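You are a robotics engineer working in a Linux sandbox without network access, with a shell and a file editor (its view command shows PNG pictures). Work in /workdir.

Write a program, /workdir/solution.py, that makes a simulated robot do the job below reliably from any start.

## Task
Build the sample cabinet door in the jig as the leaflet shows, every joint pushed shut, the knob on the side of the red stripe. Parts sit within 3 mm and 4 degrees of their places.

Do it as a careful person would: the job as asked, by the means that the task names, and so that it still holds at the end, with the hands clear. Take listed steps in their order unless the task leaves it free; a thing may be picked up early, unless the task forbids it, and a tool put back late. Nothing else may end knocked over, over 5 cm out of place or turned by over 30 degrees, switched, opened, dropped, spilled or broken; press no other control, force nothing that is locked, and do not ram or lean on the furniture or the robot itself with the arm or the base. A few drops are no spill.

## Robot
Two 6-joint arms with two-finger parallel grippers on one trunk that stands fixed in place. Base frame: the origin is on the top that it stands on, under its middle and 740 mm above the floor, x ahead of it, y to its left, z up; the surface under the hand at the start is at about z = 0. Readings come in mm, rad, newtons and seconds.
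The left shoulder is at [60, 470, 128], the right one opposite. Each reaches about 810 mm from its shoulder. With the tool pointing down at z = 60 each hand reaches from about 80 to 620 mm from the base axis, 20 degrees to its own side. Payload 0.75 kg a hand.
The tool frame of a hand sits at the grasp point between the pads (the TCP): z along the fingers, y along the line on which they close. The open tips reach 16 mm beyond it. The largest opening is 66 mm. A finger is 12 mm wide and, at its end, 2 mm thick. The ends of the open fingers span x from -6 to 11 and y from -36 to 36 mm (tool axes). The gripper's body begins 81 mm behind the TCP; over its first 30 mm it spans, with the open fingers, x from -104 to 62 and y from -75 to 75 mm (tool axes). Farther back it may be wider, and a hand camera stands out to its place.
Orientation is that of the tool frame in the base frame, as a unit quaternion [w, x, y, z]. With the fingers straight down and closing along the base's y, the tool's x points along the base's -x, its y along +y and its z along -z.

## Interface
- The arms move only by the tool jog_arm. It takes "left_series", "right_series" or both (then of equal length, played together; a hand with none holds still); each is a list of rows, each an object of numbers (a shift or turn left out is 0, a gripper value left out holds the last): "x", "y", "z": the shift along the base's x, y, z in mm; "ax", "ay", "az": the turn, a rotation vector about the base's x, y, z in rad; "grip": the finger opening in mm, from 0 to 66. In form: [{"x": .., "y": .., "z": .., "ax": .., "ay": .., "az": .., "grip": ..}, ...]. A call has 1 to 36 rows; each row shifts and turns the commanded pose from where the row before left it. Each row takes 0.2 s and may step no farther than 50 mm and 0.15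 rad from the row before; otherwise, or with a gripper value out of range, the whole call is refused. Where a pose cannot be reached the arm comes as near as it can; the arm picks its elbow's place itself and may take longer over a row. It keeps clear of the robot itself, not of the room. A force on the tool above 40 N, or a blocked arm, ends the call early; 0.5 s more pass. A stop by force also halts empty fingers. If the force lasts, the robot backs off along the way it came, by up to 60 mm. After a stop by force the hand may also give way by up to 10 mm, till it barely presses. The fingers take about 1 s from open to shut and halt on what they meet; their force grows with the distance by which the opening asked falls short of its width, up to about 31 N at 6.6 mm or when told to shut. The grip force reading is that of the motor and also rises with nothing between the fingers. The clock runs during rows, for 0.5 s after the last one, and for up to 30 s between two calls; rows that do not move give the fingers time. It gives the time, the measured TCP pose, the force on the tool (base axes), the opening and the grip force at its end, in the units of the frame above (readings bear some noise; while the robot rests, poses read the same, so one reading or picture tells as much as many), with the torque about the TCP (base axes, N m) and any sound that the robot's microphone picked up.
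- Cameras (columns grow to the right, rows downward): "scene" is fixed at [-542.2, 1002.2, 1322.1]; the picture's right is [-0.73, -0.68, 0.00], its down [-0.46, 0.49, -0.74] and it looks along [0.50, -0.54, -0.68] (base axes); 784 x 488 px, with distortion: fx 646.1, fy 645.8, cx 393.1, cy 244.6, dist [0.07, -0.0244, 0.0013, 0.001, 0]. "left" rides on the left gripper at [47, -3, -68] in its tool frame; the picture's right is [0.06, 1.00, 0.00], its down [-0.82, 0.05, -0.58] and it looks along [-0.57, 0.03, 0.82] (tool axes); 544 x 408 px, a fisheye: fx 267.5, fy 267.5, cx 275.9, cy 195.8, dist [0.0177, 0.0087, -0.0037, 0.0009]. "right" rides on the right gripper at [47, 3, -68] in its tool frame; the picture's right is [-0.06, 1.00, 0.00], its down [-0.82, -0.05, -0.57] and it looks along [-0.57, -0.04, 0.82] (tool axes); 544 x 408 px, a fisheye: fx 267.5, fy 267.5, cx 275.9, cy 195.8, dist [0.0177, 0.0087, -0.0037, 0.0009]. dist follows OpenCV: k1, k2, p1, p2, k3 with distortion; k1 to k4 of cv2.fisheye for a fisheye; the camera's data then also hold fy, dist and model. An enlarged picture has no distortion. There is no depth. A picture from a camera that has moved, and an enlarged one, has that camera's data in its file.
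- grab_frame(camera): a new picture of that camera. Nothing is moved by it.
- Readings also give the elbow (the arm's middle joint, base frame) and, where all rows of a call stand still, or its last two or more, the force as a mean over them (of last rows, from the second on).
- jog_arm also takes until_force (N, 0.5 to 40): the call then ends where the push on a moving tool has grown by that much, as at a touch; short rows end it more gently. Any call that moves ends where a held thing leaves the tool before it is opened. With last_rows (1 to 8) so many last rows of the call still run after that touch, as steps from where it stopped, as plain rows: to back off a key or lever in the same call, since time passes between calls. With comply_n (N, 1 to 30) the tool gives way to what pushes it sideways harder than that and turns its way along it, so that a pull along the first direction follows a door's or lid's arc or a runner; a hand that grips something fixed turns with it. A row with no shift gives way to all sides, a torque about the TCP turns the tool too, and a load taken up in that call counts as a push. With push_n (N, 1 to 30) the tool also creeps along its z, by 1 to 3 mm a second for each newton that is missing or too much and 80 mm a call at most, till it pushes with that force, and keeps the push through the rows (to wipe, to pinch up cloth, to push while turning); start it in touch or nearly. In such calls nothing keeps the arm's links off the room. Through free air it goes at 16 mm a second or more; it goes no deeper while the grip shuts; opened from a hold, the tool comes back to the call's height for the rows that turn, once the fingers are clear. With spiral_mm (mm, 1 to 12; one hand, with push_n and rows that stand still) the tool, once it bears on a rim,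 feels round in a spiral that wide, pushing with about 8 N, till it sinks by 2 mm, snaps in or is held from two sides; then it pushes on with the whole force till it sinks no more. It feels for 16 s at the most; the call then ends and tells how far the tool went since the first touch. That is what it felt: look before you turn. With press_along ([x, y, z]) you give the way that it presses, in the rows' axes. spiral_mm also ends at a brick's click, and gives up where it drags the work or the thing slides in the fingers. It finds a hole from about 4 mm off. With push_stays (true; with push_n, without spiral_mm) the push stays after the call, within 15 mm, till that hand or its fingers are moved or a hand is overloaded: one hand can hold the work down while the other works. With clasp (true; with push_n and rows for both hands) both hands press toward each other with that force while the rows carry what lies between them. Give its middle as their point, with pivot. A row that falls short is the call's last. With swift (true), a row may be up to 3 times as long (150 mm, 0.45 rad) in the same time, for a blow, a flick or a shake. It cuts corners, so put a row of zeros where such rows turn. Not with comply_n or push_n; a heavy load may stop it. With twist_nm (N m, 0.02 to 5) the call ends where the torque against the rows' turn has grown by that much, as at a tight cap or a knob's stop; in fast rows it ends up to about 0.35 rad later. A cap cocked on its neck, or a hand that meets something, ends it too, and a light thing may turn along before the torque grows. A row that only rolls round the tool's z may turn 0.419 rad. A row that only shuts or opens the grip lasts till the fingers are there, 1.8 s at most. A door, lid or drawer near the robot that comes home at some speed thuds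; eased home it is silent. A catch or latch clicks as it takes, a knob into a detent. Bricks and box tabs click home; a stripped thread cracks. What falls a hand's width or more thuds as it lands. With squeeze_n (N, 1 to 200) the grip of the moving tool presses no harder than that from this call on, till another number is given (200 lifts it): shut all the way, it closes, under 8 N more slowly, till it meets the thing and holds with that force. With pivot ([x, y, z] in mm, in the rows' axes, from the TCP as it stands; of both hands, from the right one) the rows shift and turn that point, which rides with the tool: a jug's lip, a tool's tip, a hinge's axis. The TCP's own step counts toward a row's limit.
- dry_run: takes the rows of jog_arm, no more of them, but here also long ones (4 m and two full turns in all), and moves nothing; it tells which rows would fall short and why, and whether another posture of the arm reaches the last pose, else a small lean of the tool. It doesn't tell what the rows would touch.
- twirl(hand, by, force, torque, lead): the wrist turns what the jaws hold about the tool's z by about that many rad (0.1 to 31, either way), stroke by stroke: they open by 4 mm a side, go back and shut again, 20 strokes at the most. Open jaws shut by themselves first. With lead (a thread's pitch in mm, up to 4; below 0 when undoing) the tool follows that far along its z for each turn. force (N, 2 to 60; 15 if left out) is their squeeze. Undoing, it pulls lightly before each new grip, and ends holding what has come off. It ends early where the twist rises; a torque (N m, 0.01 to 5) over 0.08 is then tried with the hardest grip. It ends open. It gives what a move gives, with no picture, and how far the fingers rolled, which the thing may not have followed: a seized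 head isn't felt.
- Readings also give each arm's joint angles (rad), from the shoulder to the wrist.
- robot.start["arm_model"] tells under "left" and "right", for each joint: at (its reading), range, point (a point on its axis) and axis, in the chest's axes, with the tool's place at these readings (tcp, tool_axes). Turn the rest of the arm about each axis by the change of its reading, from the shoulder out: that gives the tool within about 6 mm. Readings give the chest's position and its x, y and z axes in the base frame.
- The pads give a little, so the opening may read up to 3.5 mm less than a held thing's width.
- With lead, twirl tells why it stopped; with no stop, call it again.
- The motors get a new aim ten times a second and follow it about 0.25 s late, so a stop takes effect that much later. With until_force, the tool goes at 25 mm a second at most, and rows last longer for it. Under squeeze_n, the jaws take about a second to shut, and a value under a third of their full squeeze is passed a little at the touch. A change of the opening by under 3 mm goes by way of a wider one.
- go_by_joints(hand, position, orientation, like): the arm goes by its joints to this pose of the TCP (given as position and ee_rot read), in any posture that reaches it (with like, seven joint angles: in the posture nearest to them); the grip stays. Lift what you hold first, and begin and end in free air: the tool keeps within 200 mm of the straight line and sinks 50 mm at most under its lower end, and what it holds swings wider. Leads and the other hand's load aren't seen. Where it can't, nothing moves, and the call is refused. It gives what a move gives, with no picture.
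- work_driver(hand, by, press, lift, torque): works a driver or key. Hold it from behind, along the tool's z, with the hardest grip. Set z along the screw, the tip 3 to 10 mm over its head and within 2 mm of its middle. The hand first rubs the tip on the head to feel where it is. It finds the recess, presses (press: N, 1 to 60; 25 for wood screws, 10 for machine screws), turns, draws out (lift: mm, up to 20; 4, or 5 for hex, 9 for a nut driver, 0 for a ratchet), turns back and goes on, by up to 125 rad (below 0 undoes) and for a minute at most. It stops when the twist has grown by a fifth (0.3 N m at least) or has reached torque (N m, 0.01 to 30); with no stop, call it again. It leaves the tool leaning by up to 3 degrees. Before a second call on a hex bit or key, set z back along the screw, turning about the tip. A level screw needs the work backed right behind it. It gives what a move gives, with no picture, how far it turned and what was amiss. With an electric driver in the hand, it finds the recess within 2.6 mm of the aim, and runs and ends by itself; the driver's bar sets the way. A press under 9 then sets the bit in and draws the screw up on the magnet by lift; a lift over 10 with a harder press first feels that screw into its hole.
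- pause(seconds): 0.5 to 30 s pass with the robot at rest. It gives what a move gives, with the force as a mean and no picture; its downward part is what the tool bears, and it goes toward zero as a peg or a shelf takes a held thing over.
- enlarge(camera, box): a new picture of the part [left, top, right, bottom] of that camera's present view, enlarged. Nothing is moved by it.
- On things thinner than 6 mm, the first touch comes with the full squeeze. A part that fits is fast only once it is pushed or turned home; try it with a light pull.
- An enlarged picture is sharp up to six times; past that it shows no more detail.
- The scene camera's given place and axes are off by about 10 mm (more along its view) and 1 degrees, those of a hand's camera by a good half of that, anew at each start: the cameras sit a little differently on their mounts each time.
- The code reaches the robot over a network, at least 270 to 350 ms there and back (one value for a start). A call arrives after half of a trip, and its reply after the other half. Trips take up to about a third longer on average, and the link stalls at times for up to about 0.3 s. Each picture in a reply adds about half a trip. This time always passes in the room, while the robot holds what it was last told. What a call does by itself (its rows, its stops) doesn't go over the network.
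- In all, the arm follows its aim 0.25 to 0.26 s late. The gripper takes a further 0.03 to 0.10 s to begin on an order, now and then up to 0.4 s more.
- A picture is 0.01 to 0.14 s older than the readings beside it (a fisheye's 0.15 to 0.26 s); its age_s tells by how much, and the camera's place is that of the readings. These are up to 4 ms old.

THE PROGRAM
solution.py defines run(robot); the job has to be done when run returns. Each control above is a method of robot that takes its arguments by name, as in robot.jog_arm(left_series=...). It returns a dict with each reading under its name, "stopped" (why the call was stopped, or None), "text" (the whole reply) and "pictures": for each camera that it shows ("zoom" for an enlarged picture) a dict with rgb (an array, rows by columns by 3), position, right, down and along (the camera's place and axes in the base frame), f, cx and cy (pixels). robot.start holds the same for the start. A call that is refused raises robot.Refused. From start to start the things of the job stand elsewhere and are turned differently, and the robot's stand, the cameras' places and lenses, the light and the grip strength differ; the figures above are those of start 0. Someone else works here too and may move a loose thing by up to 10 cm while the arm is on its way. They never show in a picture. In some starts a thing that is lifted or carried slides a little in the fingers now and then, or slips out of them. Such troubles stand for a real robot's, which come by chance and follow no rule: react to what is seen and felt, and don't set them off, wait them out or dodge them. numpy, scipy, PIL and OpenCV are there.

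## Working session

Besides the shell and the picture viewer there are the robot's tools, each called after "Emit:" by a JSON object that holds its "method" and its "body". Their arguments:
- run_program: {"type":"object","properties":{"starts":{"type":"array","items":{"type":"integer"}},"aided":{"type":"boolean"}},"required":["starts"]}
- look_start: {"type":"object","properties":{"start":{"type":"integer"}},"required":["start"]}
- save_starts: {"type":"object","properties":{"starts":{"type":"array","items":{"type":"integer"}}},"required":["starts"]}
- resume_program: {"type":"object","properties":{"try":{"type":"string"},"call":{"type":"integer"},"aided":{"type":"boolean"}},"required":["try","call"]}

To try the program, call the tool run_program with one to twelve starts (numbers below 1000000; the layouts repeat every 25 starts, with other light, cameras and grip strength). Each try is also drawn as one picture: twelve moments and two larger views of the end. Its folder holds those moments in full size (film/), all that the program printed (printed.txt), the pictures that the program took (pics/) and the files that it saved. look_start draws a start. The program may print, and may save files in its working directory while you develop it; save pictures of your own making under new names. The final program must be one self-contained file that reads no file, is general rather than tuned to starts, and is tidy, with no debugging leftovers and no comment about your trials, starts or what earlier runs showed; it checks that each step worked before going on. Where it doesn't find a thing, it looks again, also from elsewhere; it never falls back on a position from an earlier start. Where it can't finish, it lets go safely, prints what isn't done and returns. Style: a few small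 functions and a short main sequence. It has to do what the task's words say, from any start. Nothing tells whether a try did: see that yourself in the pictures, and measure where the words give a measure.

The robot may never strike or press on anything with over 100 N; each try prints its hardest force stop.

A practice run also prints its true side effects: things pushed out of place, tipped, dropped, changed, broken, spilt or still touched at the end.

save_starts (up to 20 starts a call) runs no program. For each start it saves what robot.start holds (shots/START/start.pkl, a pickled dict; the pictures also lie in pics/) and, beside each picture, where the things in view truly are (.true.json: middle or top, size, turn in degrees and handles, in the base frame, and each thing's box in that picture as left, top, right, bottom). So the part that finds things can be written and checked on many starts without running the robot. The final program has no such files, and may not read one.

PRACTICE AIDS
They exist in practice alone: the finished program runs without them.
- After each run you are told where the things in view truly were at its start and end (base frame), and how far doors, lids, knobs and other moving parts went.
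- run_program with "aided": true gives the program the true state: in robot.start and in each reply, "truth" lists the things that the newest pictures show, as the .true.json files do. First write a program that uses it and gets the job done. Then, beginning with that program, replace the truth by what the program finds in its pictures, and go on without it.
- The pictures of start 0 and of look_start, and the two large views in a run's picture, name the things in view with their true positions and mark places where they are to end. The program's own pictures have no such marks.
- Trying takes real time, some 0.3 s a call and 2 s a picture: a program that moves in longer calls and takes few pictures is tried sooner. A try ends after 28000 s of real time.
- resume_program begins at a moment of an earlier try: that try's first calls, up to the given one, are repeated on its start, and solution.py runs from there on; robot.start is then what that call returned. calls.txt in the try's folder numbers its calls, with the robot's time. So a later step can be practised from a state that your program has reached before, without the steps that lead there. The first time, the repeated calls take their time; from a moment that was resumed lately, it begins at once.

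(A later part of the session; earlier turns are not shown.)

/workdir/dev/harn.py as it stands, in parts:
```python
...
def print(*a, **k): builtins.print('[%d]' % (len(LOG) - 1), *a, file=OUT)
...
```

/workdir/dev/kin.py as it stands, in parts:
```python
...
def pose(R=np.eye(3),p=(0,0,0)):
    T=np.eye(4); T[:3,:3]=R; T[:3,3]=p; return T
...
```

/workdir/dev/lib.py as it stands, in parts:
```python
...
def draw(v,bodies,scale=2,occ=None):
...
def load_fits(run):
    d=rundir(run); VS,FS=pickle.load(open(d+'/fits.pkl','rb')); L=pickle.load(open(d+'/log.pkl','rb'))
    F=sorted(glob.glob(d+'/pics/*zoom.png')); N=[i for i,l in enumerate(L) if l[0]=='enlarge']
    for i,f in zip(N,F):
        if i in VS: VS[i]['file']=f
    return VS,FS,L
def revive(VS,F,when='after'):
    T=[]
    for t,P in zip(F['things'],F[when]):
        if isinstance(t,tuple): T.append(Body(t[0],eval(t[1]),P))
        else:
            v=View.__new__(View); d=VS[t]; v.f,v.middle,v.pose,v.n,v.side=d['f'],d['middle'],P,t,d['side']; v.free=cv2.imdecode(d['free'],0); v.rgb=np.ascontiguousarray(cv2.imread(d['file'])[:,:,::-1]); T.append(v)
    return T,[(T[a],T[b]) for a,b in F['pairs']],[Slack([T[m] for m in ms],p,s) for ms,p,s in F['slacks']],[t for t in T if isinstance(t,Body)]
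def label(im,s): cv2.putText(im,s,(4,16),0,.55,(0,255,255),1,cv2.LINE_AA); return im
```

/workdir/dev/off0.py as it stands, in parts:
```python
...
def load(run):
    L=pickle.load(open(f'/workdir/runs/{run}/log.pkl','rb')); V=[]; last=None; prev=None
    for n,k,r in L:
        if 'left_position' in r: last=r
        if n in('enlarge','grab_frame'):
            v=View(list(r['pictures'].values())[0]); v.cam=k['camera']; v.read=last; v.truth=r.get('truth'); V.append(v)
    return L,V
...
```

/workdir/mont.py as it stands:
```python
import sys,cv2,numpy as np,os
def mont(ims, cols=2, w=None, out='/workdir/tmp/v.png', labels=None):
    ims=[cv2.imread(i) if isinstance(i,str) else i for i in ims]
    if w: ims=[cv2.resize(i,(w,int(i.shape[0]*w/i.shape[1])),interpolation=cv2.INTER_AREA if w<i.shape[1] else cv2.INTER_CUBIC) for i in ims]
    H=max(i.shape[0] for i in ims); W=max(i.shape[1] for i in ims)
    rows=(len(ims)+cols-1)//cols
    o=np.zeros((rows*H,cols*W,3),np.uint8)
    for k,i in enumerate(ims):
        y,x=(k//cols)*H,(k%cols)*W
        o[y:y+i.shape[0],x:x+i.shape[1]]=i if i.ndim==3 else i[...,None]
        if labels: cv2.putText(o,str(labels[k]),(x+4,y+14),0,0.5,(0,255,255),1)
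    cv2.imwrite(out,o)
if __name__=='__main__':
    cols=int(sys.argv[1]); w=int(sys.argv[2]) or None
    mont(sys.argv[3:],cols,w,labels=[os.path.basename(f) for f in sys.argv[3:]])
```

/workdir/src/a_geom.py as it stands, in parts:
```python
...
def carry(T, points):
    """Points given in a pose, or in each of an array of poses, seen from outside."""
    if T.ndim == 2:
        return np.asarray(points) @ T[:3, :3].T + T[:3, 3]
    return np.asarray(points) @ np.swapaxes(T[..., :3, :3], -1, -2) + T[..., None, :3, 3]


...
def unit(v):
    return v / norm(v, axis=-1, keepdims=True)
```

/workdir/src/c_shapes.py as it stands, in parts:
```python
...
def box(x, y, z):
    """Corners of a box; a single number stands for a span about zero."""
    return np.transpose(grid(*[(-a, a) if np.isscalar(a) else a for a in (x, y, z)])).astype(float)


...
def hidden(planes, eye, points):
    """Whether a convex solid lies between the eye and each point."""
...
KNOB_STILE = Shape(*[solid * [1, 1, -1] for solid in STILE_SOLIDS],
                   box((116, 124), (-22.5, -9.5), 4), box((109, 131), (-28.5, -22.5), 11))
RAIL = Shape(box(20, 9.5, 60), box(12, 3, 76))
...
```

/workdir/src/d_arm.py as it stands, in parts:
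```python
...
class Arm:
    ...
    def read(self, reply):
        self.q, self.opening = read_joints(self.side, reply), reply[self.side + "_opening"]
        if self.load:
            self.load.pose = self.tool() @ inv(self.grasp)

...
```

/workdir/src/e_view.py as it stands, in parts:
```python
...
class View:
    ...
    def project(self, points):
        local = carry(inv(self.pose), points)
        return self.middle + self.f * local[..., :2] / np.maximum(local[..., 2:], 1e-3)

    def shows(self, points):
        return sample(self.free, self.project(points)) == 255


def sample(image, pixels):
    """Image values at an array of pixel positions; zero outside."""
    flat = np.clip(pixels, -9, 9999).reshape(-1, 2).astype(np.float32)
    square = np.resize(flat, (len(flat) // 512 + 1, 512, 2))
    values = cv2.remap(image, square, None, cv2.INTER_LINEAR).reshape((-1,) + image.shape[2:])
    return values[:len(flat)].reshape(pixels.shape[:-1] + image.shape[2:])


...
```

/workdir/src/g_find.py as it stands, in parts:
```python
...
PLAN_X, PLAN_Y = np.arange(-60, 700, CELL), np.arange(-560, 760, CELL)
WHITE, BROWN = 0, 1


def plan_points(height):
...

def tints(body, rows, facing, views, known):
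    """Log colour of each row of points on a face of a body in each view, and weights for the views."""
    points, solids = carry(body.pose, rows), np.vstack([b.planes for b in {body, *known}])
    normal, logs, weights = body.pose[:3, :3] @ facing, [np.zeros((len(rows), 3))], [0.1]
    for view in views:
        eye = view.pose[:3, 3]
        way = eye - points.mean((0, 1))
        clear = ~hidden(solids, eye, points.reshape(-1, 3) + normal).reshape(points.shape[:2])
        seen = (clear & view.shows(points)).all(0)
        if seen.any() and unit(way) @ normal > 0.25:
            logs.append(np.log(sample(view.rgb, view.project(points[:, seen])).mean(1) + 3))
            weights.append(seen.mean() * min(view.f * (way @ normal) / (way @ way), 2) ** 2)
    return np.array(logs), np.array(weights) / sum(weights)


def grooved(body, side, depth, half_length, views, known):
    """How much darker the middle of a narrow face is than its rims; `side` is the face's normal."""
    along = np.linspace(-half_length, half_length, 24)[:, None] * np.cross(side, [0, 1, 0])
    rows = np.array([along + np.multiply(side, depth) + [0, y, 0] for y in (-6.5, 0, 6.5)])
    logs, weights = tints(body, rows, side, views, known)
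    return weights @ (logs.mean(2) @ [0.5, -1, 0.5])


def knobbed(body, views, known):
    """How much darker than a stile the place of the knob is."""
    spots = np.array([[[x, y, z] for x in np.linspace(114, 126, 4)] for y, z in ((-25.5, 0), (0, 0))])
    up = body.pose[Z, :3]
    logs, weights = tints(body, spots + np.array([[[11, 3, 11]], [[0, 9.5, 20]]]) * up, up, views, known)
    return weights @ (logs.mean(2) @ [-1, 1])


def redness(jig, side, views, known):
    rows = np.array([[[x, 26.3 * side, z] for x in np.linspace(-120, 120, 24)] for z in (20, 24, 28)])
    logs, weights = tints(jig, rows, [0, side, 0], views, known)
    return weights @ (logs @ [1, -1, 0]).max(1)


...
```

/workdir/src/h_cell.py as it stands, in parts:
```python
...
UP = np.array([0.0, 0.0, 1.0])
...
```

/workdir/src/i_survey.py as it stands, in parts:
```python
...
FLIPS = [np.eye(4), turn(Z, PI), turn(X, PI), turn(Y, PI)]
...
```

```bash
cd /workdir && ls runs/011_start9 runs/011_start9/film; cat runs/011_start9/out.txt | cut -c1-200 | head -120
```

```text
runs/011_start9:
calls.txt
film
film.png
fits.pkl
log.pkl
out.txt
pics
printed.txt
solution.py

runs/011_start9/film:
00_0s.png
01_24s.png
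02_62s.png
03_93s.png
04_136s.png
05_190s.png
06_251s.png
07_315s.png
08_391s.png
09_523s.png
10_654s.png
11_794s.png
[50] stile [0.88 1.2  0.47 1.13] [ 0.  0. -0. -0.]
[54] stile [-0.58 -0.62 -0.95 -0.41] [ 0.93  0.93 -0.93 -0.93]
[68] rails [[0.03, -0.11], [0.06, 0.53], [0.77, -0.15]]
[68] plain stile None
[71]   sight plain stile 0.73 2.6
[80]   grip right 19 18.8 [ 0.26  1.52  1.9   0.01 -0.    0.  ]
[85]   measure 0.7 0.65 [-0.5  1.4  2.6  0.6 -0.4  0.1]
[95]   measure 0.74 0.64 [ 1.  -0.7 -0.9  0.1  0.4 -0.2]
[99]    h 24 None [ 0.1  0.2 26.5 -0.   0.  -0.1] [3.7, 6.7, 0.1] [ -7. -28.  21.  29. -34. -11.] 
[100]    h 21 None [-0.1 -0.2 20.4 -0.  -0.  -0.1] [6.1, 10.1, 2.2] [ -7. -10.   7.  29. -21. -11.] 
[101]    h 18 None [ 0.5 -0.3 17.9  0.1  0.2 -0.3] [-2.8, -3.3, 2.5] [ -9.   2.   9.  24. -23. -11.] 
[102]    h 15 None [ 0.4 -1.2 11.7  0.1  0.1 -0. ] [3.2, 6.6, 3.9] [ -4.   4.  -5.  19. -11.  -7.] 
[103]    h 12 None [ 0.5 -1.2 11.7  0.   0.1 -0. ] [-8.8, -18.7, -1.8] [ -5.   5.  -7.  20. -16.  -5.] 
[104]    h 9 None [ 0.7 -0.5 10.1 -0.1  0.  -0. ] [-10.6, -21.9, -0.7] [ -6.   2.   5.  22. -28.  -7.] 
[105]    h 6 None [ 0.9 -0.3  9.9  0.2 -0.1 -0.1] [8.8, 14.6, 13.7] [ -5.   6.  14.  28. -29.  -7.] 
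[106]    h 3 None [ 0.8 -0.3 10.   0.2 -0.1 -0.2] [6.0, 9.0, 15.6] [ -6.  10.  18.  25. -36.  -8.] 
[107]    h 0 None [ 1.  -0.1  9.8  0.5 -0.4 -0.1] [6.6, 10.2, 18.5] [ -6.  18.  13.  31. -32. -11.] 
[108]    h -3 None [ 1.   0.1  9.9  0.6 -0.4 -0.2] [5.0, 9.0, 18.5] [ -6.  22.  16.  31. -36. -13.] 
[113]   placed [ 1.   0.2 10.3  2.7  0.5 -1. ]
[116] end rail 314.9
[118]   sight end rail 0.73 1.7
[125]   grip left 40 38.9 [-1.14 -0.94  1.18 -0.   -0.   -0.  ]
[130]   sight end rail 0.63 2.3
[140]   grip right 19 18.1 [ 0.4   0.56  0.58  0.01 -0.    0.  ]
[149]   measure 0.69 0.56 [-0.1 -0.6 -1.3  0.5 -0.1  0.4]
[159]   measure 0.71 0.54 [ 0.3 -0.6 -1.5 -0.5 -0.2  0.1]
[165]    h 16 None [ 0.2  1.2 17.1  0.3  0.1 -0. ] [0.0, 1.4, 5.2] [ 11.   4.  19. -25. -33.  16.] 
[166]    h 13 None [ 0.4  1.3 14.1  0.3  0.1 -0. ] [1.6, 1.3, 4.6] [ 16.   3.  19. -32. -33.  18.] 
[167]    h 10 None [ 0.3  1.8 12.   0.4  0.1  0. ] [4.1, 6.6, 12.4] [ 15.   3.  22. -32. -35.  19.] 
[168]    h 7 None [ 0.8  2.1 11.9  0.6 -0.2  0. ] [4.8, 8.1, 17.2] [ 15.   7.  26. -30. -38.  19.] 
[169]    h 4 None [ 1.2  2.4 12.   0.8 -0.3  0. ] [5.0, 6.9, 18.3] [ 15.  10.  31. -30. -42.  19.] 
[170]    h 1 None [ 1.3  2.3 11.8  1.2 -0.6  0. ] [4.6, 7.4, 20.0] [ 15.  20.  27. -30. -38.  19.] 
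[171]    h -2 None [ 1.6  2.8 11.7  1.4 -0.8  0. ] [4.3, 5.3, 22.1] [ 15.  23.  32. -30. -41.  19.] 
[176]   placed [-0.9  5.9  8.7  1.5 -0.7  0.3]
[178] end rail 438.6
[180]   sight end rail 0.73 2.4
[189]   grip left 40 39.0 [-1.03  0.98 -1.59  0.    0.    0.  ]
[194]   sight end rail 0.66 3.6
[202]   grip right 19 18.1 [-0.59 -0.62 -0.48  0.   -0.   -0.  ]
[210]   measure 0.7 0.5 [ 0.1 -2.5 -0.5  0.4 -0.5 -0.4]
[220]   measure 0.39 0.43 [-0.7 -2.7  2.6 -1.4 -0.2  0.2]
[226]    h 16 None [ 0.  -1.   7.8 -0.5  0.6 -0.2] [-2.2, -3.5, -7.6] [ 10. -41.  -0. -32. -29.  26.] 
[227]    h 13 None [ 1.3  0.4  9.7  0.   0.1 -0.3] [9.3, 15.8, -1.1] [ 14. -39.  -0. -35. -28.  24.] 
[228]    h 10 None [-0.6  0.4  4.6 -0.   0.2 -0.3] [11.4, 19.3, 0.2] [ 11. -36.  -3. -30. -19.  25.] 
[229]    h 7 None [-0.2  0.2  5.8  0.   0.2 -0.2] [-3.9, -5.9, -6.4] [  8. -34.  -2. -28. -27.  21.] 
[230]    h 4 None [ 0.1 -0.1  2.1  0.2  0.1 -0.1] [4.3, 8.4, 5.2] [  9.  -5.   0. -34. -25.  31.] 
[231]    h 1 None [ 0.2  0.1  2.   0.2  0.1 -0.2] [-5.4, -13.0, -0.6] [ 13.  -3.  -2. -36. -27.  26.] 
[232]    h -2 None [ 0.1  1.4  1.7  0.7  0.1 -0.3] [5.7, 9.5, 7.4] [ 13.  -2.   9. -33. -27.  23.] 
[233]    h -5 None [-0.2  1.7  1.5  0.7  0.1 -0.3] [3.1, 6.2, 6.5] [  7.   0.  15. -35. -28.  17.] 
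[234]    h -8 None [ 0.   2.6  1.3  1.2  0.1 -0.4] [6.2, 12.2, 9.5] [  8.   3.  16. -35. -28.  19.] 
[235]    h -11 None [ 0.   3.2  1.1  1.4  0.  -0.4] [5.1, 11.9, 10.7] [  8.   5.  19. -42. -30.  20.] 
[240]   placed [ 2.8  5.1  4.9  1.4 -0.9  0.5]
[242] middle rail 562.8
[244]   sight middle rail 0.73 1.9
[254]   grip left 40 39.3 [-1.65  0.03 -1.37  0.    0.   -0.  ]
[258]   sight middle rail 0.65 4.2
[264]   grip right 19 18.0 [-0.92 -0.4  -0.44  0.    0.    0.  ]
[272]   measure 0.68 0.54 [-0.4 -2.1 -4.1 -0.   0.1  0.2]
[283]   measure 0.63 0.52 [ 0.8  0.5 -0.   0.2  0.1  0.2]
[289]    h 16 None [-0.1 -0.  17.2  0.  -0.   0.1] [1.7, 2.6, 1.7] [ 13. -10.   8. -29. -28.  21.] 
[290]    h 13 None [ 0.1  0.2 15.3  0.1 -0.   0. ] [4.8, 8.0, 4.2] [ 13. -10.  11. -28. -30.  18.] 
[291]    h 10 None [ 0.1  0.2 11.5  0.1 -0.  -0.1] [6.0, 10.4, 4.2] [ 13.  -9.   8. -26. -27.  16.] 
[292]    h 7 None [-0.2  1.   9.5  0.2 -0.1 -0.1] [5.9, 8.2, 4.9] [ 11.  -9.  10. -21. -26.  15.] 
[293]    h 4 None [-0.1  0.5  8.   0.2 -0.1  0. ] [4.7, 8.1, 7.8] [  8.  -8.  15. -21. -33.  16.] 
[294]    h 1 None [ 0.1  0.5  3.9  0.2 -0.2  0. ] [4.0, 7.1, 4.2] [  8.  -9.  11. -20. -29.  17.] 
[295]    h -2 None [ 0.2  0.5  0.8  0.2 -0.2 -0. ] [3.7, 7.7, 5.3] [  8.  -8.   9. -20. -27.  16.] 
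[296]    h -5 None [ 0.5  0.7  0.7  0.4 -0.1 -0.1] [3.5, 5.8, 6.7] [  9.  -7.  16. -23. -33.  16.] 
[297]    h -8 None [ 0.6  0.7  0.6  0.7 -0.1 -0.2] [6.9, 11.7, 13.5] [ 15.  -1.  16. -31. -34.  15.] 
[298]    h -11 None [ 0.8  1.2  0.4  1.  -0.3 -0.3] [6.8, 11.4, 14.8] [ 15.   4.  16. -31. -32.  13.] 
[299]    h -14 None [ 1.   2.1  0.7  1.4 -0.4 -0.3] [6.7, 10.2, 15.7] [ 15.   7.  20. -33. -33.  14.] 
[304]   placed [ 0.9  1.8  4.4  0.5  0.9 -1.2]
[307] panel 689.2
[309]   sight panel 0.74 1.9
[316]   grip right 6 4.7 [-1.01 -0.26 -0.23 -0.    0.    0.  ]
[321]   measure 0.74 0.6 [ 0.2 -1.4  0.7  1.3 -0.6  0.3]
[331]   measure 0.71 0.51 [-0.7 -0.8 -1.6 -0.9  0.9 -0.4]
[337]    h 144 None [ -0.1  -0.  143.4  -0.    0.1  -0.1] [9.6, 14.6, 7.9] [ -8. -36.  27.  32. -29. -21.] 
[338]    h 141 None [  0.2   0.2 140.6  -0.2  -0.   -0.2] [11.0, 13.9, 8.8] [ -6. -41.  33.  31. -32. -24.] 
[339]    h 138 None [ -0.3  -0.1 137.5  -0.1   0.1  -0.2] [10.6, 15.1, 9.0] [-10. -38.  26.  35. -28. -24.] 
[340]    h 135 None [ -0.4  -0.5 134.7   0.1   0.   -0.3] [8.7, 11.8, 4.4] [ -9. -33.  19.  34. -23. -24.] 
[341]    h 132 None [ -0.8  -0.2 130.3   0.    0.3  -0.3] [4.0, 4.6, 6.7] [ -9.  -7.  18.  30. -23. -24.] 
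[342]    h 129 None [ -0.4  -0.1 127.7  -0.1   0.3  -0.4] [4.7, 3.7, 5.9] [ -5. -10.  24.  27. -27. -27.] 
[343]    h 126 None [ -0.4  -0.4 125.2   0.1   0.1  -0.5] [11.2, 14.4, 8.1] [ -9. -32.  17.  34. -20. -28.] 
[344]    h 123 None [ -0.2  -0.7 121.7  -0.    0.1  -0.7] [3.4, 4.8, 6.1] [-10.  -5.  18.  37. -21. -31.] 
[345]    h 120 None [ -0.2  -0.9 118.1  -0.2   0.2  -0.6] [4.7, 5.2, 6.3] [-10.  -7.  19.  38. -24. -30.] 
[346]    h 117 None [  0.2  -0.6 115.   -0.2   0.1  -0.7] [4.8, 5.2, 5.9] [-10.  -9.  21.  38. -23. -32.] 
[347]    h 102 None [ -0.5  -1.2 101.2   0.    0.1  -0.7] [10.5, 15.1, 6.0] [-10. -31.  16.  36. -21. -32.] 
[348]    h 87 None [ 0.3 -1.2 86.3 -0.2  0.1 -0.9] [3.8, 3.3, 5.5] [-10.  -6.  22.  40. -24. -37.] 
[349]    h 72 None [ 0.2 -2.2 69.4 -0.4  0.1 -0.8] [4.2, 5.6, 4.9] [-10.  -7.  17.  42. -23. -35.] 
[350]    h 57 None [-0.1 -2.  56.2 -0.3  0.  -0.7] [2.7, 5.0, 3.9] [-10.  -5.  20.  40. -26. -33.] 
[351]    h 42 None [-0.5 -2.4 42.9 -0.1 -0.  -0.7] [2.4, 3.7, 5.2] [-10.  -0.  18.  40. -25. -34.] 
[352]    h 27 None [-0.7 -3.3 29.5  0.1  0.  -1. ] [1.5, 2.2, 5.5] [ -8.   6.  13.  38. -23. -37.] 
[353]    h 12 None [-1.2 -3.2 15.1  0.3 -0.  -1.2] [-1.6, -1.9, 1.8] [ -5.  10.   9.  39. -19. -42.] 
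[354]    h 9 None [-0.9 -3.3 14.1  0.2 -0.1 -1.1] [-0.2, -0.6, 3.0] [ -9.  10.   7.  41. -23. -42.] 
[355]    h 6 None [-0.1 -2.6 12.9  0.2 -0.2 -1. ] [0.7, 2.2, 5.8] [ -9.  10.  13.  43. -30. -43.] 
[356]    h 3 None [-0.5 -3.5  6.3  0.3 -0.3 -0.9] [2.1, 2.6, 4.9] [ -8.  11.   7.  39. -16. -33.] 
[357]    h 0 None [-0.7 -3.4  5.4  0.3 -0.4 -0.8] [-1.4, -4.6, 1.2] [ -5.  12.   4.  42. -20. -37.] 
[358]    h -3 None [ 0.7 -2.2  3.4  0.4 -0.5 -1. ] [0.0, 1.4, 5.3] [-10.  10.  10.  45. -23. -41.] 
[359]    h -6 None [ 1.6 -1.4  3.   0.7 -0.6 -1.3] [3.8, 4.2, 11.4] [ -9.  12.  14.  44. -23. -46.] 
[360]    h -9 None [ 1.1 -0.4  2.9  1.4 -0.7 -1.4] [4.8, 6.4, 14.9] [ -8.  21.  16.  37. -14. -43.] 
[361]    h -12 None [ 1.  -0.4  2.9  1.4 -0.8 -1.3] [-2.6, -3.9, 8.7] [ -9.  24.  13.  40. -18. -45.] 
[366]   placed [ 1.8  0.3  1.9  0.5 -3.2  0.3]
[368] panel 794.3
[368] Traceback (most recent call last):
  File "solution.py", line 1335, in guarded
    try: job(Rec(robot))
         ~~~^^^^^^^^^^^^
  File "solution.py", line 1305, in build
    insert(cell, *bring(cell, part, joints), door)
                  ~~~~~^^^^^^^^^^^^^^^^^^^^
  File "solution.py", line 1231, in bring
    arm = next((arm for arm in cell.arms if arm.load is part), None) or pick(cell, part, joints)
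                                                                        ~~~~^^^^^^^^^^^^^^^^^^^^
  File "solution.py", line 1190, in pick
    close_on(cell, arm, part, *[a[costs[arm].argmin()] for a in catalogue(part.shape)])
    ~~~~~~~~^^^^^^^^^^^^^^^^^^^^^^^^^^^^^^^^^^^^^^^^^^^^^^^^^^^^^^^^^^^^^^^^^^^^^^^^^^^
  File "solution.py", line 1161, in close_on
    cell.go(arm, arm.solve(part.pose @ grasp @ BACK))
    ~~~~~~~^^^^^^^^^^^^^^^^^^^^^^^^^^^^^^^^^^^^^^^^^^
  File "solution.py", line 838, in go
```

```bash
cd /workdir && ls runs/011_start9/pics | head -5; ls tmp | head -80; cat runs/011_start9/calls.txt | sed -n 95,116p | cut -c1-200; python3 - <<'E'
import pickle
L=pickle.load(open('runs/011_start9/log.pkl','rb'))
print(L[108][2]['text'])
print(L[108][2].keys())
E
```

```text
000_left.json
000_left.png
000_right.json
000_right.png
000_scene.json
006_start2.pkl
006_start27.pkl
T2.pkl
a.py
cal_009_start50.pkl
cal_009_start51.pkl
cal_009_start52.pkl
cal_009_start53.pkl
cal_009_start54.pkl
cal_009_start55.pkl
cal_009_start56.pkl
cal_009_start57.pkl
cal_009_start58.pkl
cal_009_start59.pkl
cal_009_start60.pkl
cal_009_start61.pkl
cal_010_start62.pkl
cal_010_start63.pkl
cal_010_start64.pkl
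cal_010_start66.pkl
cal_010_start68.pkl
cal_010_start69.pkl
cal_010_start70.pkl
cal_010_start71.pkl
cal_010_start72.pkl
cal_010_start73.pkl
cal_010_start74.pkl
eye_009_start50.pkl
eye_009_start51.pkl
eye_009_start52.pkl
eye_009_start53.pkl
eye_009_start54.pkl
eye_009_start55.pkl
eye_009_start56.pkl
eye_009_start57.pkl
eye_009_start58.pkl
eye_009_start59.pkl
eye_009_start60.pkl
eye_009_start61.pkl
eye_010_start62.pkl
eye_010_start63.pkl
eye_010_start64.pkl
eye_010_start66.pkl
eye_010_start68.pkl
eye_010_start69.pkl
eye_010_start70.pkl
eye_010_start71.pkl
eye_010_start72.pkl
eye_010_start73.pkl
eye_010_start74.pkl
found_009_start50.pkl
found_009_start51.pkl
found_009_start52.pkl
found_009_start53.pkl
found_009_start54.pkl
found_009_start55.pkl
found_009_start56.pkl
found_009_start57.pkl
found_009_start58.pkl
found_009_start59.pkl
found_009_start60.pkl
found_009_start61.pkl
found_010_start62.pkl
found_010_start63.pkl
found_010_start64.pkl
found_010_start66.pkl
found_010_start68.pkl
found_010_start69.pkl
found_010_start70.pkl
found_010_start71.pkl
found_010_start72.pkl
found_010_start73.pkl
found_010_start74.pkl
o1
o2
sc0.png
sc12.png
sc18.png
sc24.png
sc6.png
95 274.7 s enlarge
96 276.2 s jog_arm
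97 277.3 s jog_arm
98 278.4 s jog_arm
99 279.6 s jog_arm
100 280.9 s jog_arm
101 282.2 s jog_arm
102 283.6 s jog_arm
103 284.9 s jog_arm
104 286.1 s jog_arm
105 287.5 s jog_arm
106 288.7 s jog_arm
107 290.0 s jog_arm
108 291.3 s jog_arm
109 292.4 s jog_arm
110 294.7 s jog_arm
111 296.4 s jog_arm
112 298.9 s jog_arm
113 299.3 s enlarge
114 307.7 s jog_arm
115 309.6 s jog_arm
116 314.9 s jog_arm
time_s: 291.3
left_position: [175.4, 90.2, 111.5]
left_ee_rot: [0.177, 0.832, -0.071, 0.521]
left_force: [0.2, 3.3, 2.9]
left_moment: [-0.03, -0.09, 0.04]
left_opening: 66.2
left_finger_force: 0.2
left_joint angles: [1.742, 0.173, 0.0, 2.238, -1.459, 1.115, -0.567]
left_elbow: [43.8, 359.8, 413.0]
right_position: [311.2, 24.0, 51.0]
right_ee_rot: [0.004, 0.698, 0.716, 0.001]
right_force: [5.0, 9.0, 18.5]
right_moment: [-0.36, 0.36, 0.02]
right_opening: 18.8
right_finger_force: 32.8
right_joint angles: [1.103, 0.803, 0.0, 0.911, -0.007, 1.426, 2.648]
right_elbow: [176.6, -241.5, 294.2]
right joints allow a turn about the tool's z of: [0.349, -5.585]
chest position: [-0.1, -0.1, 127.8]
chest axes: [[1.0, 0.0, 0.0002], [0.0, 1.0, 0.0], [-0.0002, 0.0, 1.0]]
dict_keys(['stopped', 'text', 'time_s', 'left_position', 'left_ee_rot', 'left_force', 'left_moment', 'left_opening', 'left_finger_force', 'left_joint angles', 'left_elbow', 'right_position', 'right_ee_rot', 'right_force', 'right_moment', 'right_opening', 'right_finger_force', 'right_joint angles', 'right_elbow', "right joints allow a turn about the tool's z of", 'chest position', 'chest axes', 'truth', 'pictures'])
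```

View /workdir/runs/011_start9/film.png

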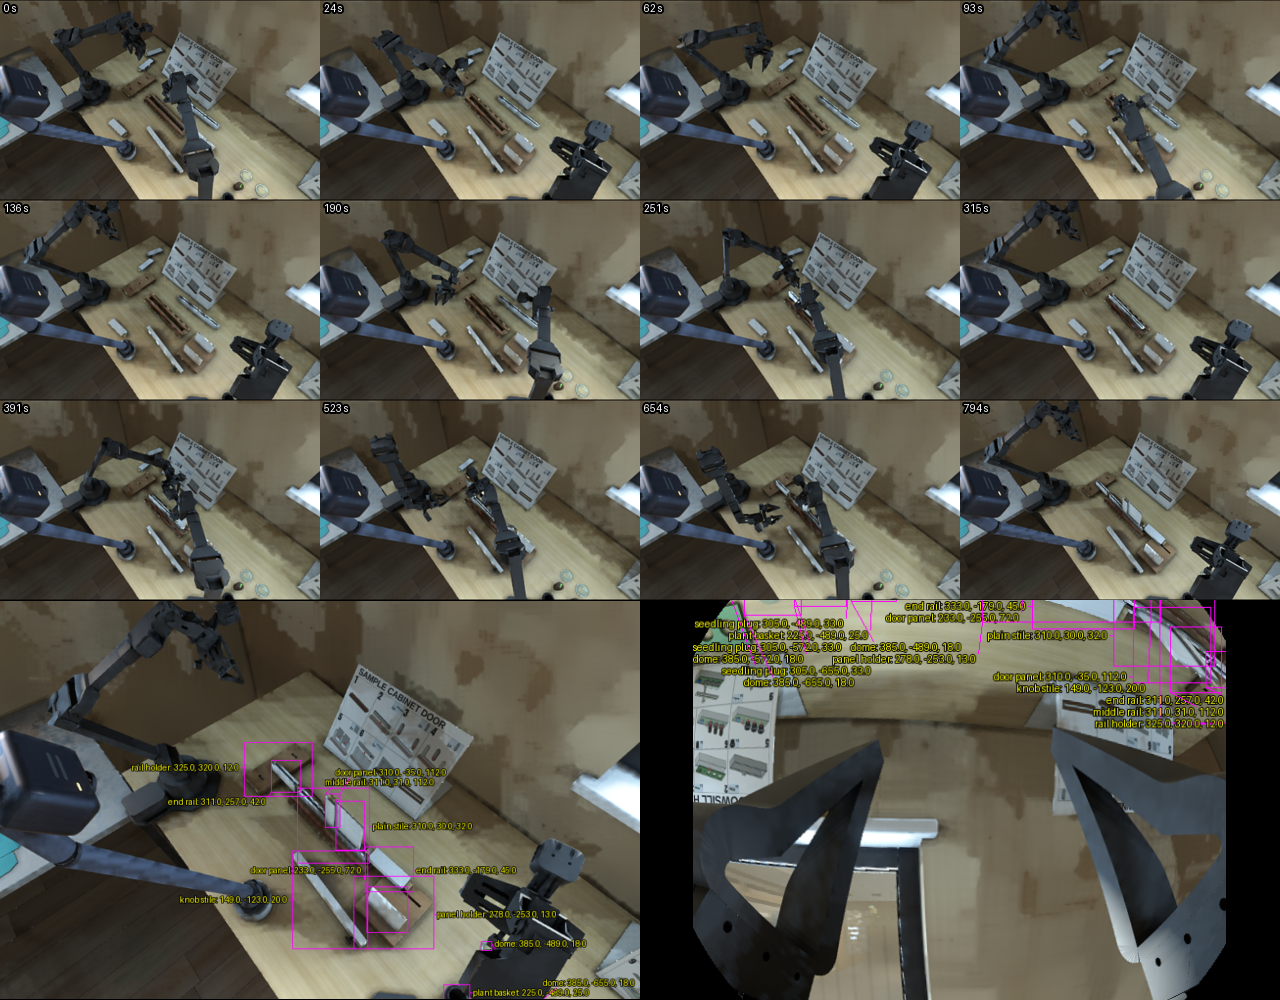

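```bash
cd /workdir && cat > tmp/a.py <<'E'
exec(open('/workdir/dev/lib.py').read())
ims=[]
for run in ('011_start9','011_start13','011_start22'):
    VS,FS,L=load_fits(run)
    for F in FS:
        T,P,S,B=revive(VS,F)
        if len(P)==1 and P[0][1].name=='rail' and F['call']>45:
            v,b=P[0]; im=draw(v,[],1,B); ims.append(label(im,f"{run[-2:]} {v.n} {F['share']:.2f}"))
mont(ims,6,260)
E
python3 tmp/a.py
```

```text
(no output)
```

View /workdir/tmp/v.png

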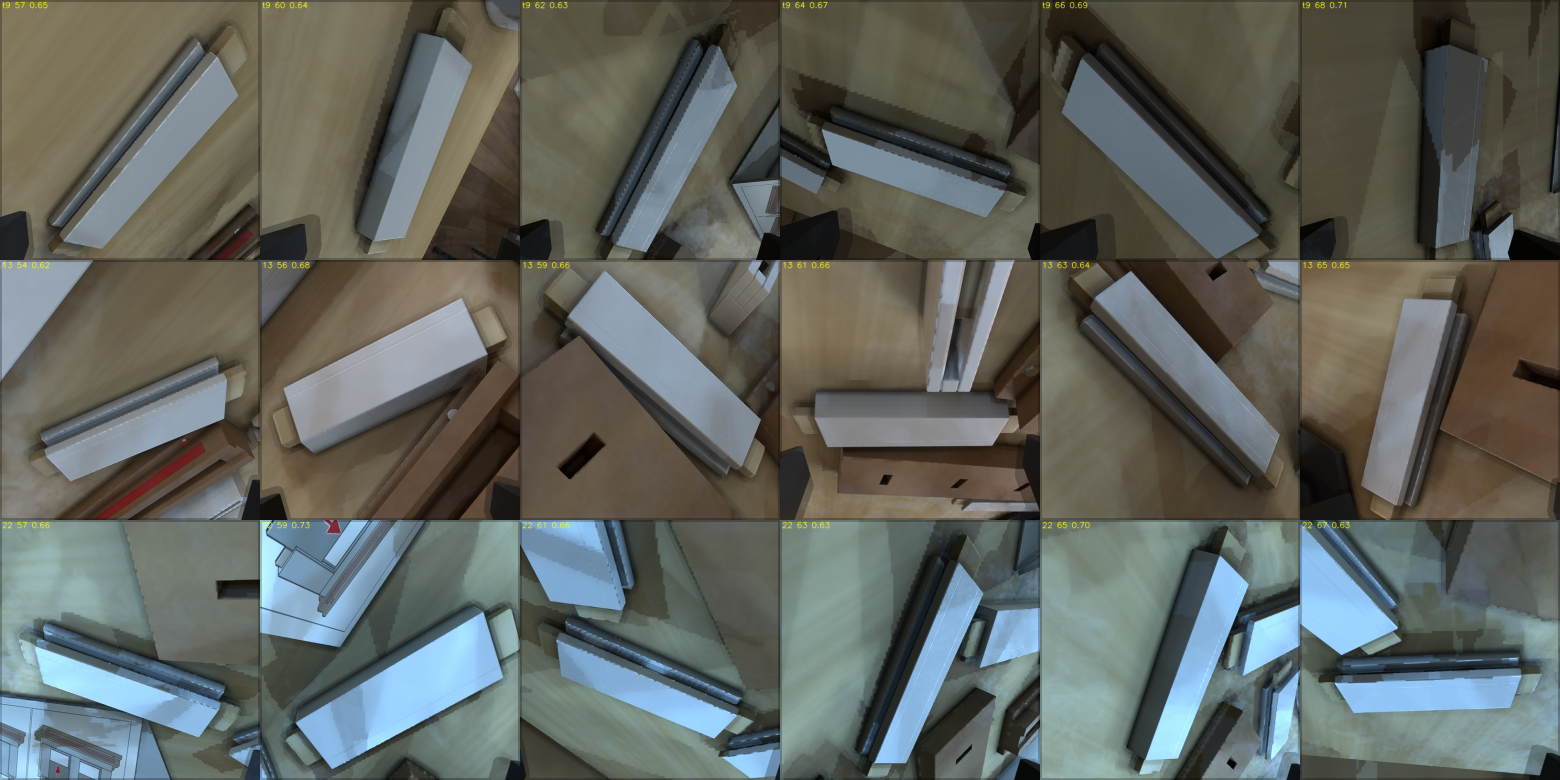

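```bash
cd /workdir && cat > tmp/a.py <<'E'
exec(open('/workdir/dev/lib.py').read())
ims=[]
for run in ('011_start9','011_start13','011_start22'):
    VS,FS,L=load_fits(run)
    for F in FS:
        T,P,S,B=revive(VS,F)
        if len(P)==1 and P[0][1].name=='rail' and F['call']>45:
            v,b=P[0]
            e=carry(inv(b.pose),v.pose[:3,3]); s=np.sign(e[0])
            ys=np.linspace(-12,12,97)*np.sign(b.pose[2,1])
            pts=np.array([[[20*s,y,z] for z in np.linspace(-65,65,260)] for y in ys[::-1]])
            im=sample(v.rgb,v.project(carry(b.pose,pts)))[...,::-1]
            im=np.uint8(255*np.clip(im/ (2.5*np.median(im[20:80])),0,1)**.6)
            ims.append(label(im.copy(),f"{run[-2:]} {v.n} el{np.degrees(np.arctan2(abs(e[1]),abs(e[0])-20)):.0f}"))
mont(ims,6,260)
E
python3 tmp/a.py
```

```text
(no output)
```

View /workdir/tmp/v.png

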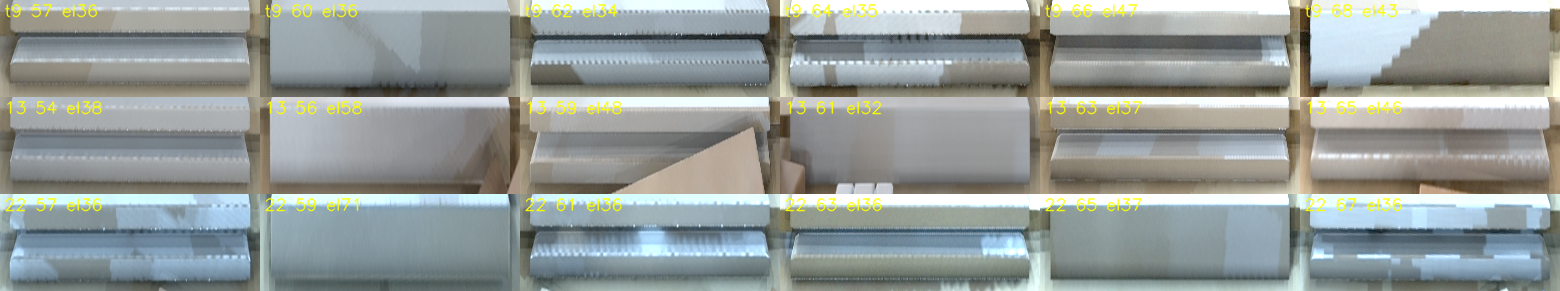

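```bash
cd /workdir && cat > tmp/a.py <<'E'
exec(open('/workdir/dev/lib.py').read())
ims=[]
for run in ('011_start9','011_start13','011_start22'):
    VS,FS,L=load_fits(run)
    for F in FS:
        T,P,S,B=revive(VS,F)
        if len(P)==1 and P[0][1].name=='stile' and F['call']>40:
            v,b=P[0]; im=draw(v,[b],1,B); ims.append(label(im,f"{run[-2:]} {v.n} {F['share']:.2f}"))
mont(ims,6,260)
E
python3 tmp/a.py
```

```text
(no output)
```

View /workdir/tmp/v.png

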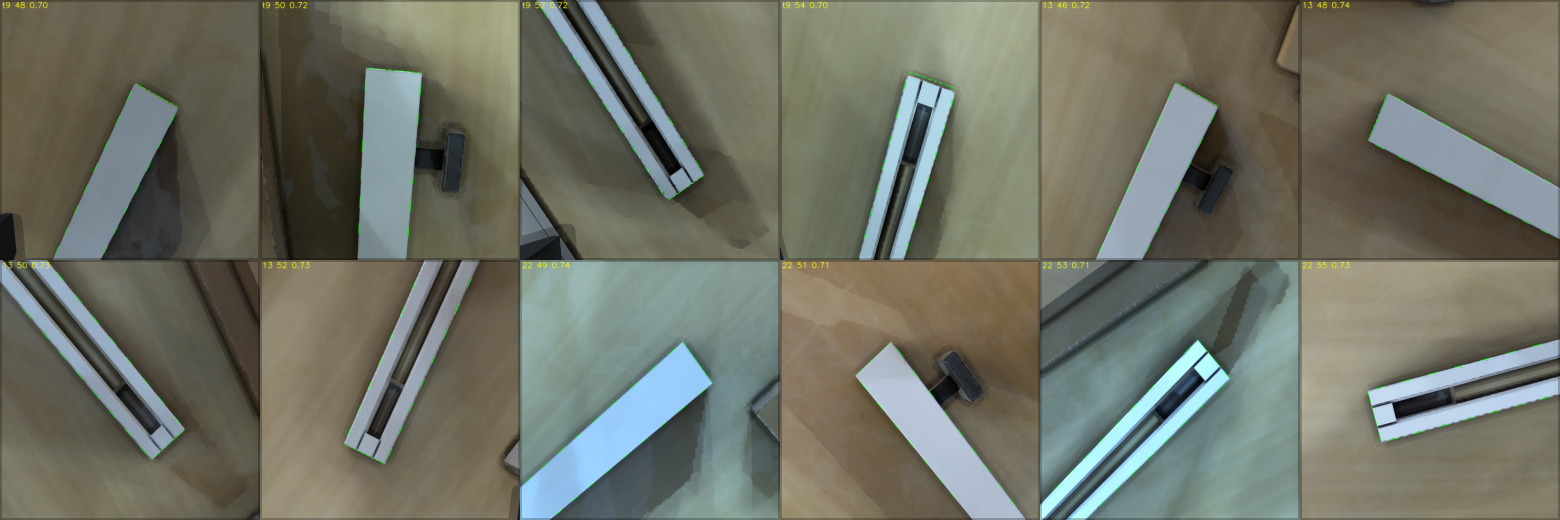

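```bash
cd /workdir && python3 - <<'E'
import re
def sub(f,a,b):
    s=open(f).read(); assert a in s,(f,a); open(f,'w').write(s.replace(a,b))
sub('src/c_shapes.py',"box((116, 124), (-22.5, -9.5), 4), box((109, 131), (-28.5, -22.5), 11))","box((116, 124), (-20.5, -9.5), 4), box((109, 131), (-27.5, -20.5), 11))")
s=open('src/g_find.py').read()
a=s.index('def tints'); b=s.index('def redness')
s=s[:a]+'''def tints(body, rows, facing, views, known):
    """Log colour of each row of points on a face of a body in each view, and weights for the views."""
    points, solids = carry(body.pose, rows), np.vstack([b.planes for b in {body, *known}])
    normal, logs, weights = body.pose[:3, :3] @ facing, [np.zeros((len(rows), 3))], [0.01]
    for view in views:
        eye = view.pose[:3, 3]
        way = eye - points.mean((0, 1))
        clear = ~hidden(solids, eye, points.reshape(-1, 3) + normal).reshape(points.shape[:2])
        seen = (clear & view.shows(points)).all(0)
        if seen.any() and unit(way) @ normal > 0.2:
            logs.append(np.log(sample(view.rgb, view.project(points[:, seen])) + 3.0).mean(1))
            weights.append(seen.mean() * min(view.f * (way @ normal) / (way @ way), 2) ** 2)
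    return np.array(logs), np.array(weights) / sum(weights)


def grooved(body, side, half_length, views, known):
    """The sharpest step in brightness across a narrow face; `side` is the face's normal."""
    along = np.linspace(-half_length, half_length, 40)[:, None] * np.cross(side, [0, 1, 0])
    rows = np.array([along + np.multiply(side, 20) + [0, y, 0] for y in np.arange(-6, 6.1, 0.5)])
    logs, weights = tints(body, rows, side, views, known)
    steps = abs(logs[:, 3:] - logs[:, :-3]).mean(2).max(1)
    return weights @ steps + weights[0] * GROOVE_STEP


def knobbed(body, views, known):
    """How much darker the place of a stile's knob is than the places beside it."""
    rows = np.array([[[x, y, 0] for y in (-14, -17, -20, -23)] for x in (100, 120, 140)])
    logs, weights = tints(body, rows, body.pose[Z, :3], views, known)
    grey = logs.mean(2)
    return weights @ (grey[:, ::2].min(1) - grey[:, 1])


'''+s[b:]
s=s.replace("WHITE, BROWN = 0, 1\n","WHITE, BROWN = 0, 1\nGROOVE_STEP = 0.13      # a step in log brightness between those of a plain and of a grooved face\n")
open('src/g_find.py','w').write(s)
E
cat > tmp/a.py <<'E'
exec(open('/workdir/dev/lib.py').read())
for run in ('011_start9','011_start13','011_start22'):
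    VS,FS,L=load_fits(run); st=[]
    for F in FS:
        T,P,S,B=revive(VS,F)
        if len(P)==1 and P[0][1].name=='rail' and F['call']>45:
            v,b=P[0]; print(run,v.n,np.round([grooved(b,np.array([s,0,0.]),50,[v],B) for s in (1,-1)],2))
        if len(P)==1 and P[0][1].name=='stile' and F['call']>40:
            st.append(P[0][0]); b=P[0][1]
            if len(st)==2:
                p=b.pose; o=[]
                for f in FLIPS: b.pose=p@f; o.append((knobbed(b,st,B),grooved(b,UP,135,st,B)))
                print(run,'stile',np.round(o,2).T.tolist()); st=[]
E
python3 tmp/a.py
```

```text
011_start9 stile [[0.15, 1.2, 0.03, -0.06], [0.01, 0.01, 0.13, 0.13]]
011_start9 stile [[0.04, -0.24, -0.0, -0.01], [2.25, 2.25, 0.13, 0.13]]
011_start9 57 [1.03 0.13]
011_start9 60 [0.13 0.15]
011_start9 62 [1.73 0.13]
011_start9 64 [0.13 1.61]
011_start9 66 [1.05 0.13]
011_start9 68 [0.13 0.19]
011_start13 stile [[0.99, -0.06, -0.03, -0.09], [0.0, 0.0, 0.13, 0.13]]
011_start13 stile [[0.04, -0.05, -0.1, -0.12], [1.77, 1.77, 0.13, 0.13]]
011_start13 54 [0.58 0.13]
011_start13 56 [0.13 0.09]
011_start13 59 [0.51 0.13]
011_start13 61 [0.13 0.08]
011_start13 63 [0.86 0.13]
011_start13 65 [0.13 0.8 ]
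011_start22 stile [[0.15, 1.31, -0.05, 0.06], [0.01, 0.01, 0.13, 0.13]]
011_start22 stile [[0.03, -0.09, -0.13, 0.01], [1.58, 1.58, 0.13, 0.13]]
011_start22 57 [0.92 0.13]
011_start22 59 [0.13 0.11]
011_start22 61 [1.07 0.13]
011_start22 63 [0.13 0.96]
011_start22 65 [0.14 0.13]
011_start22 67 [0.13 1.63]
```

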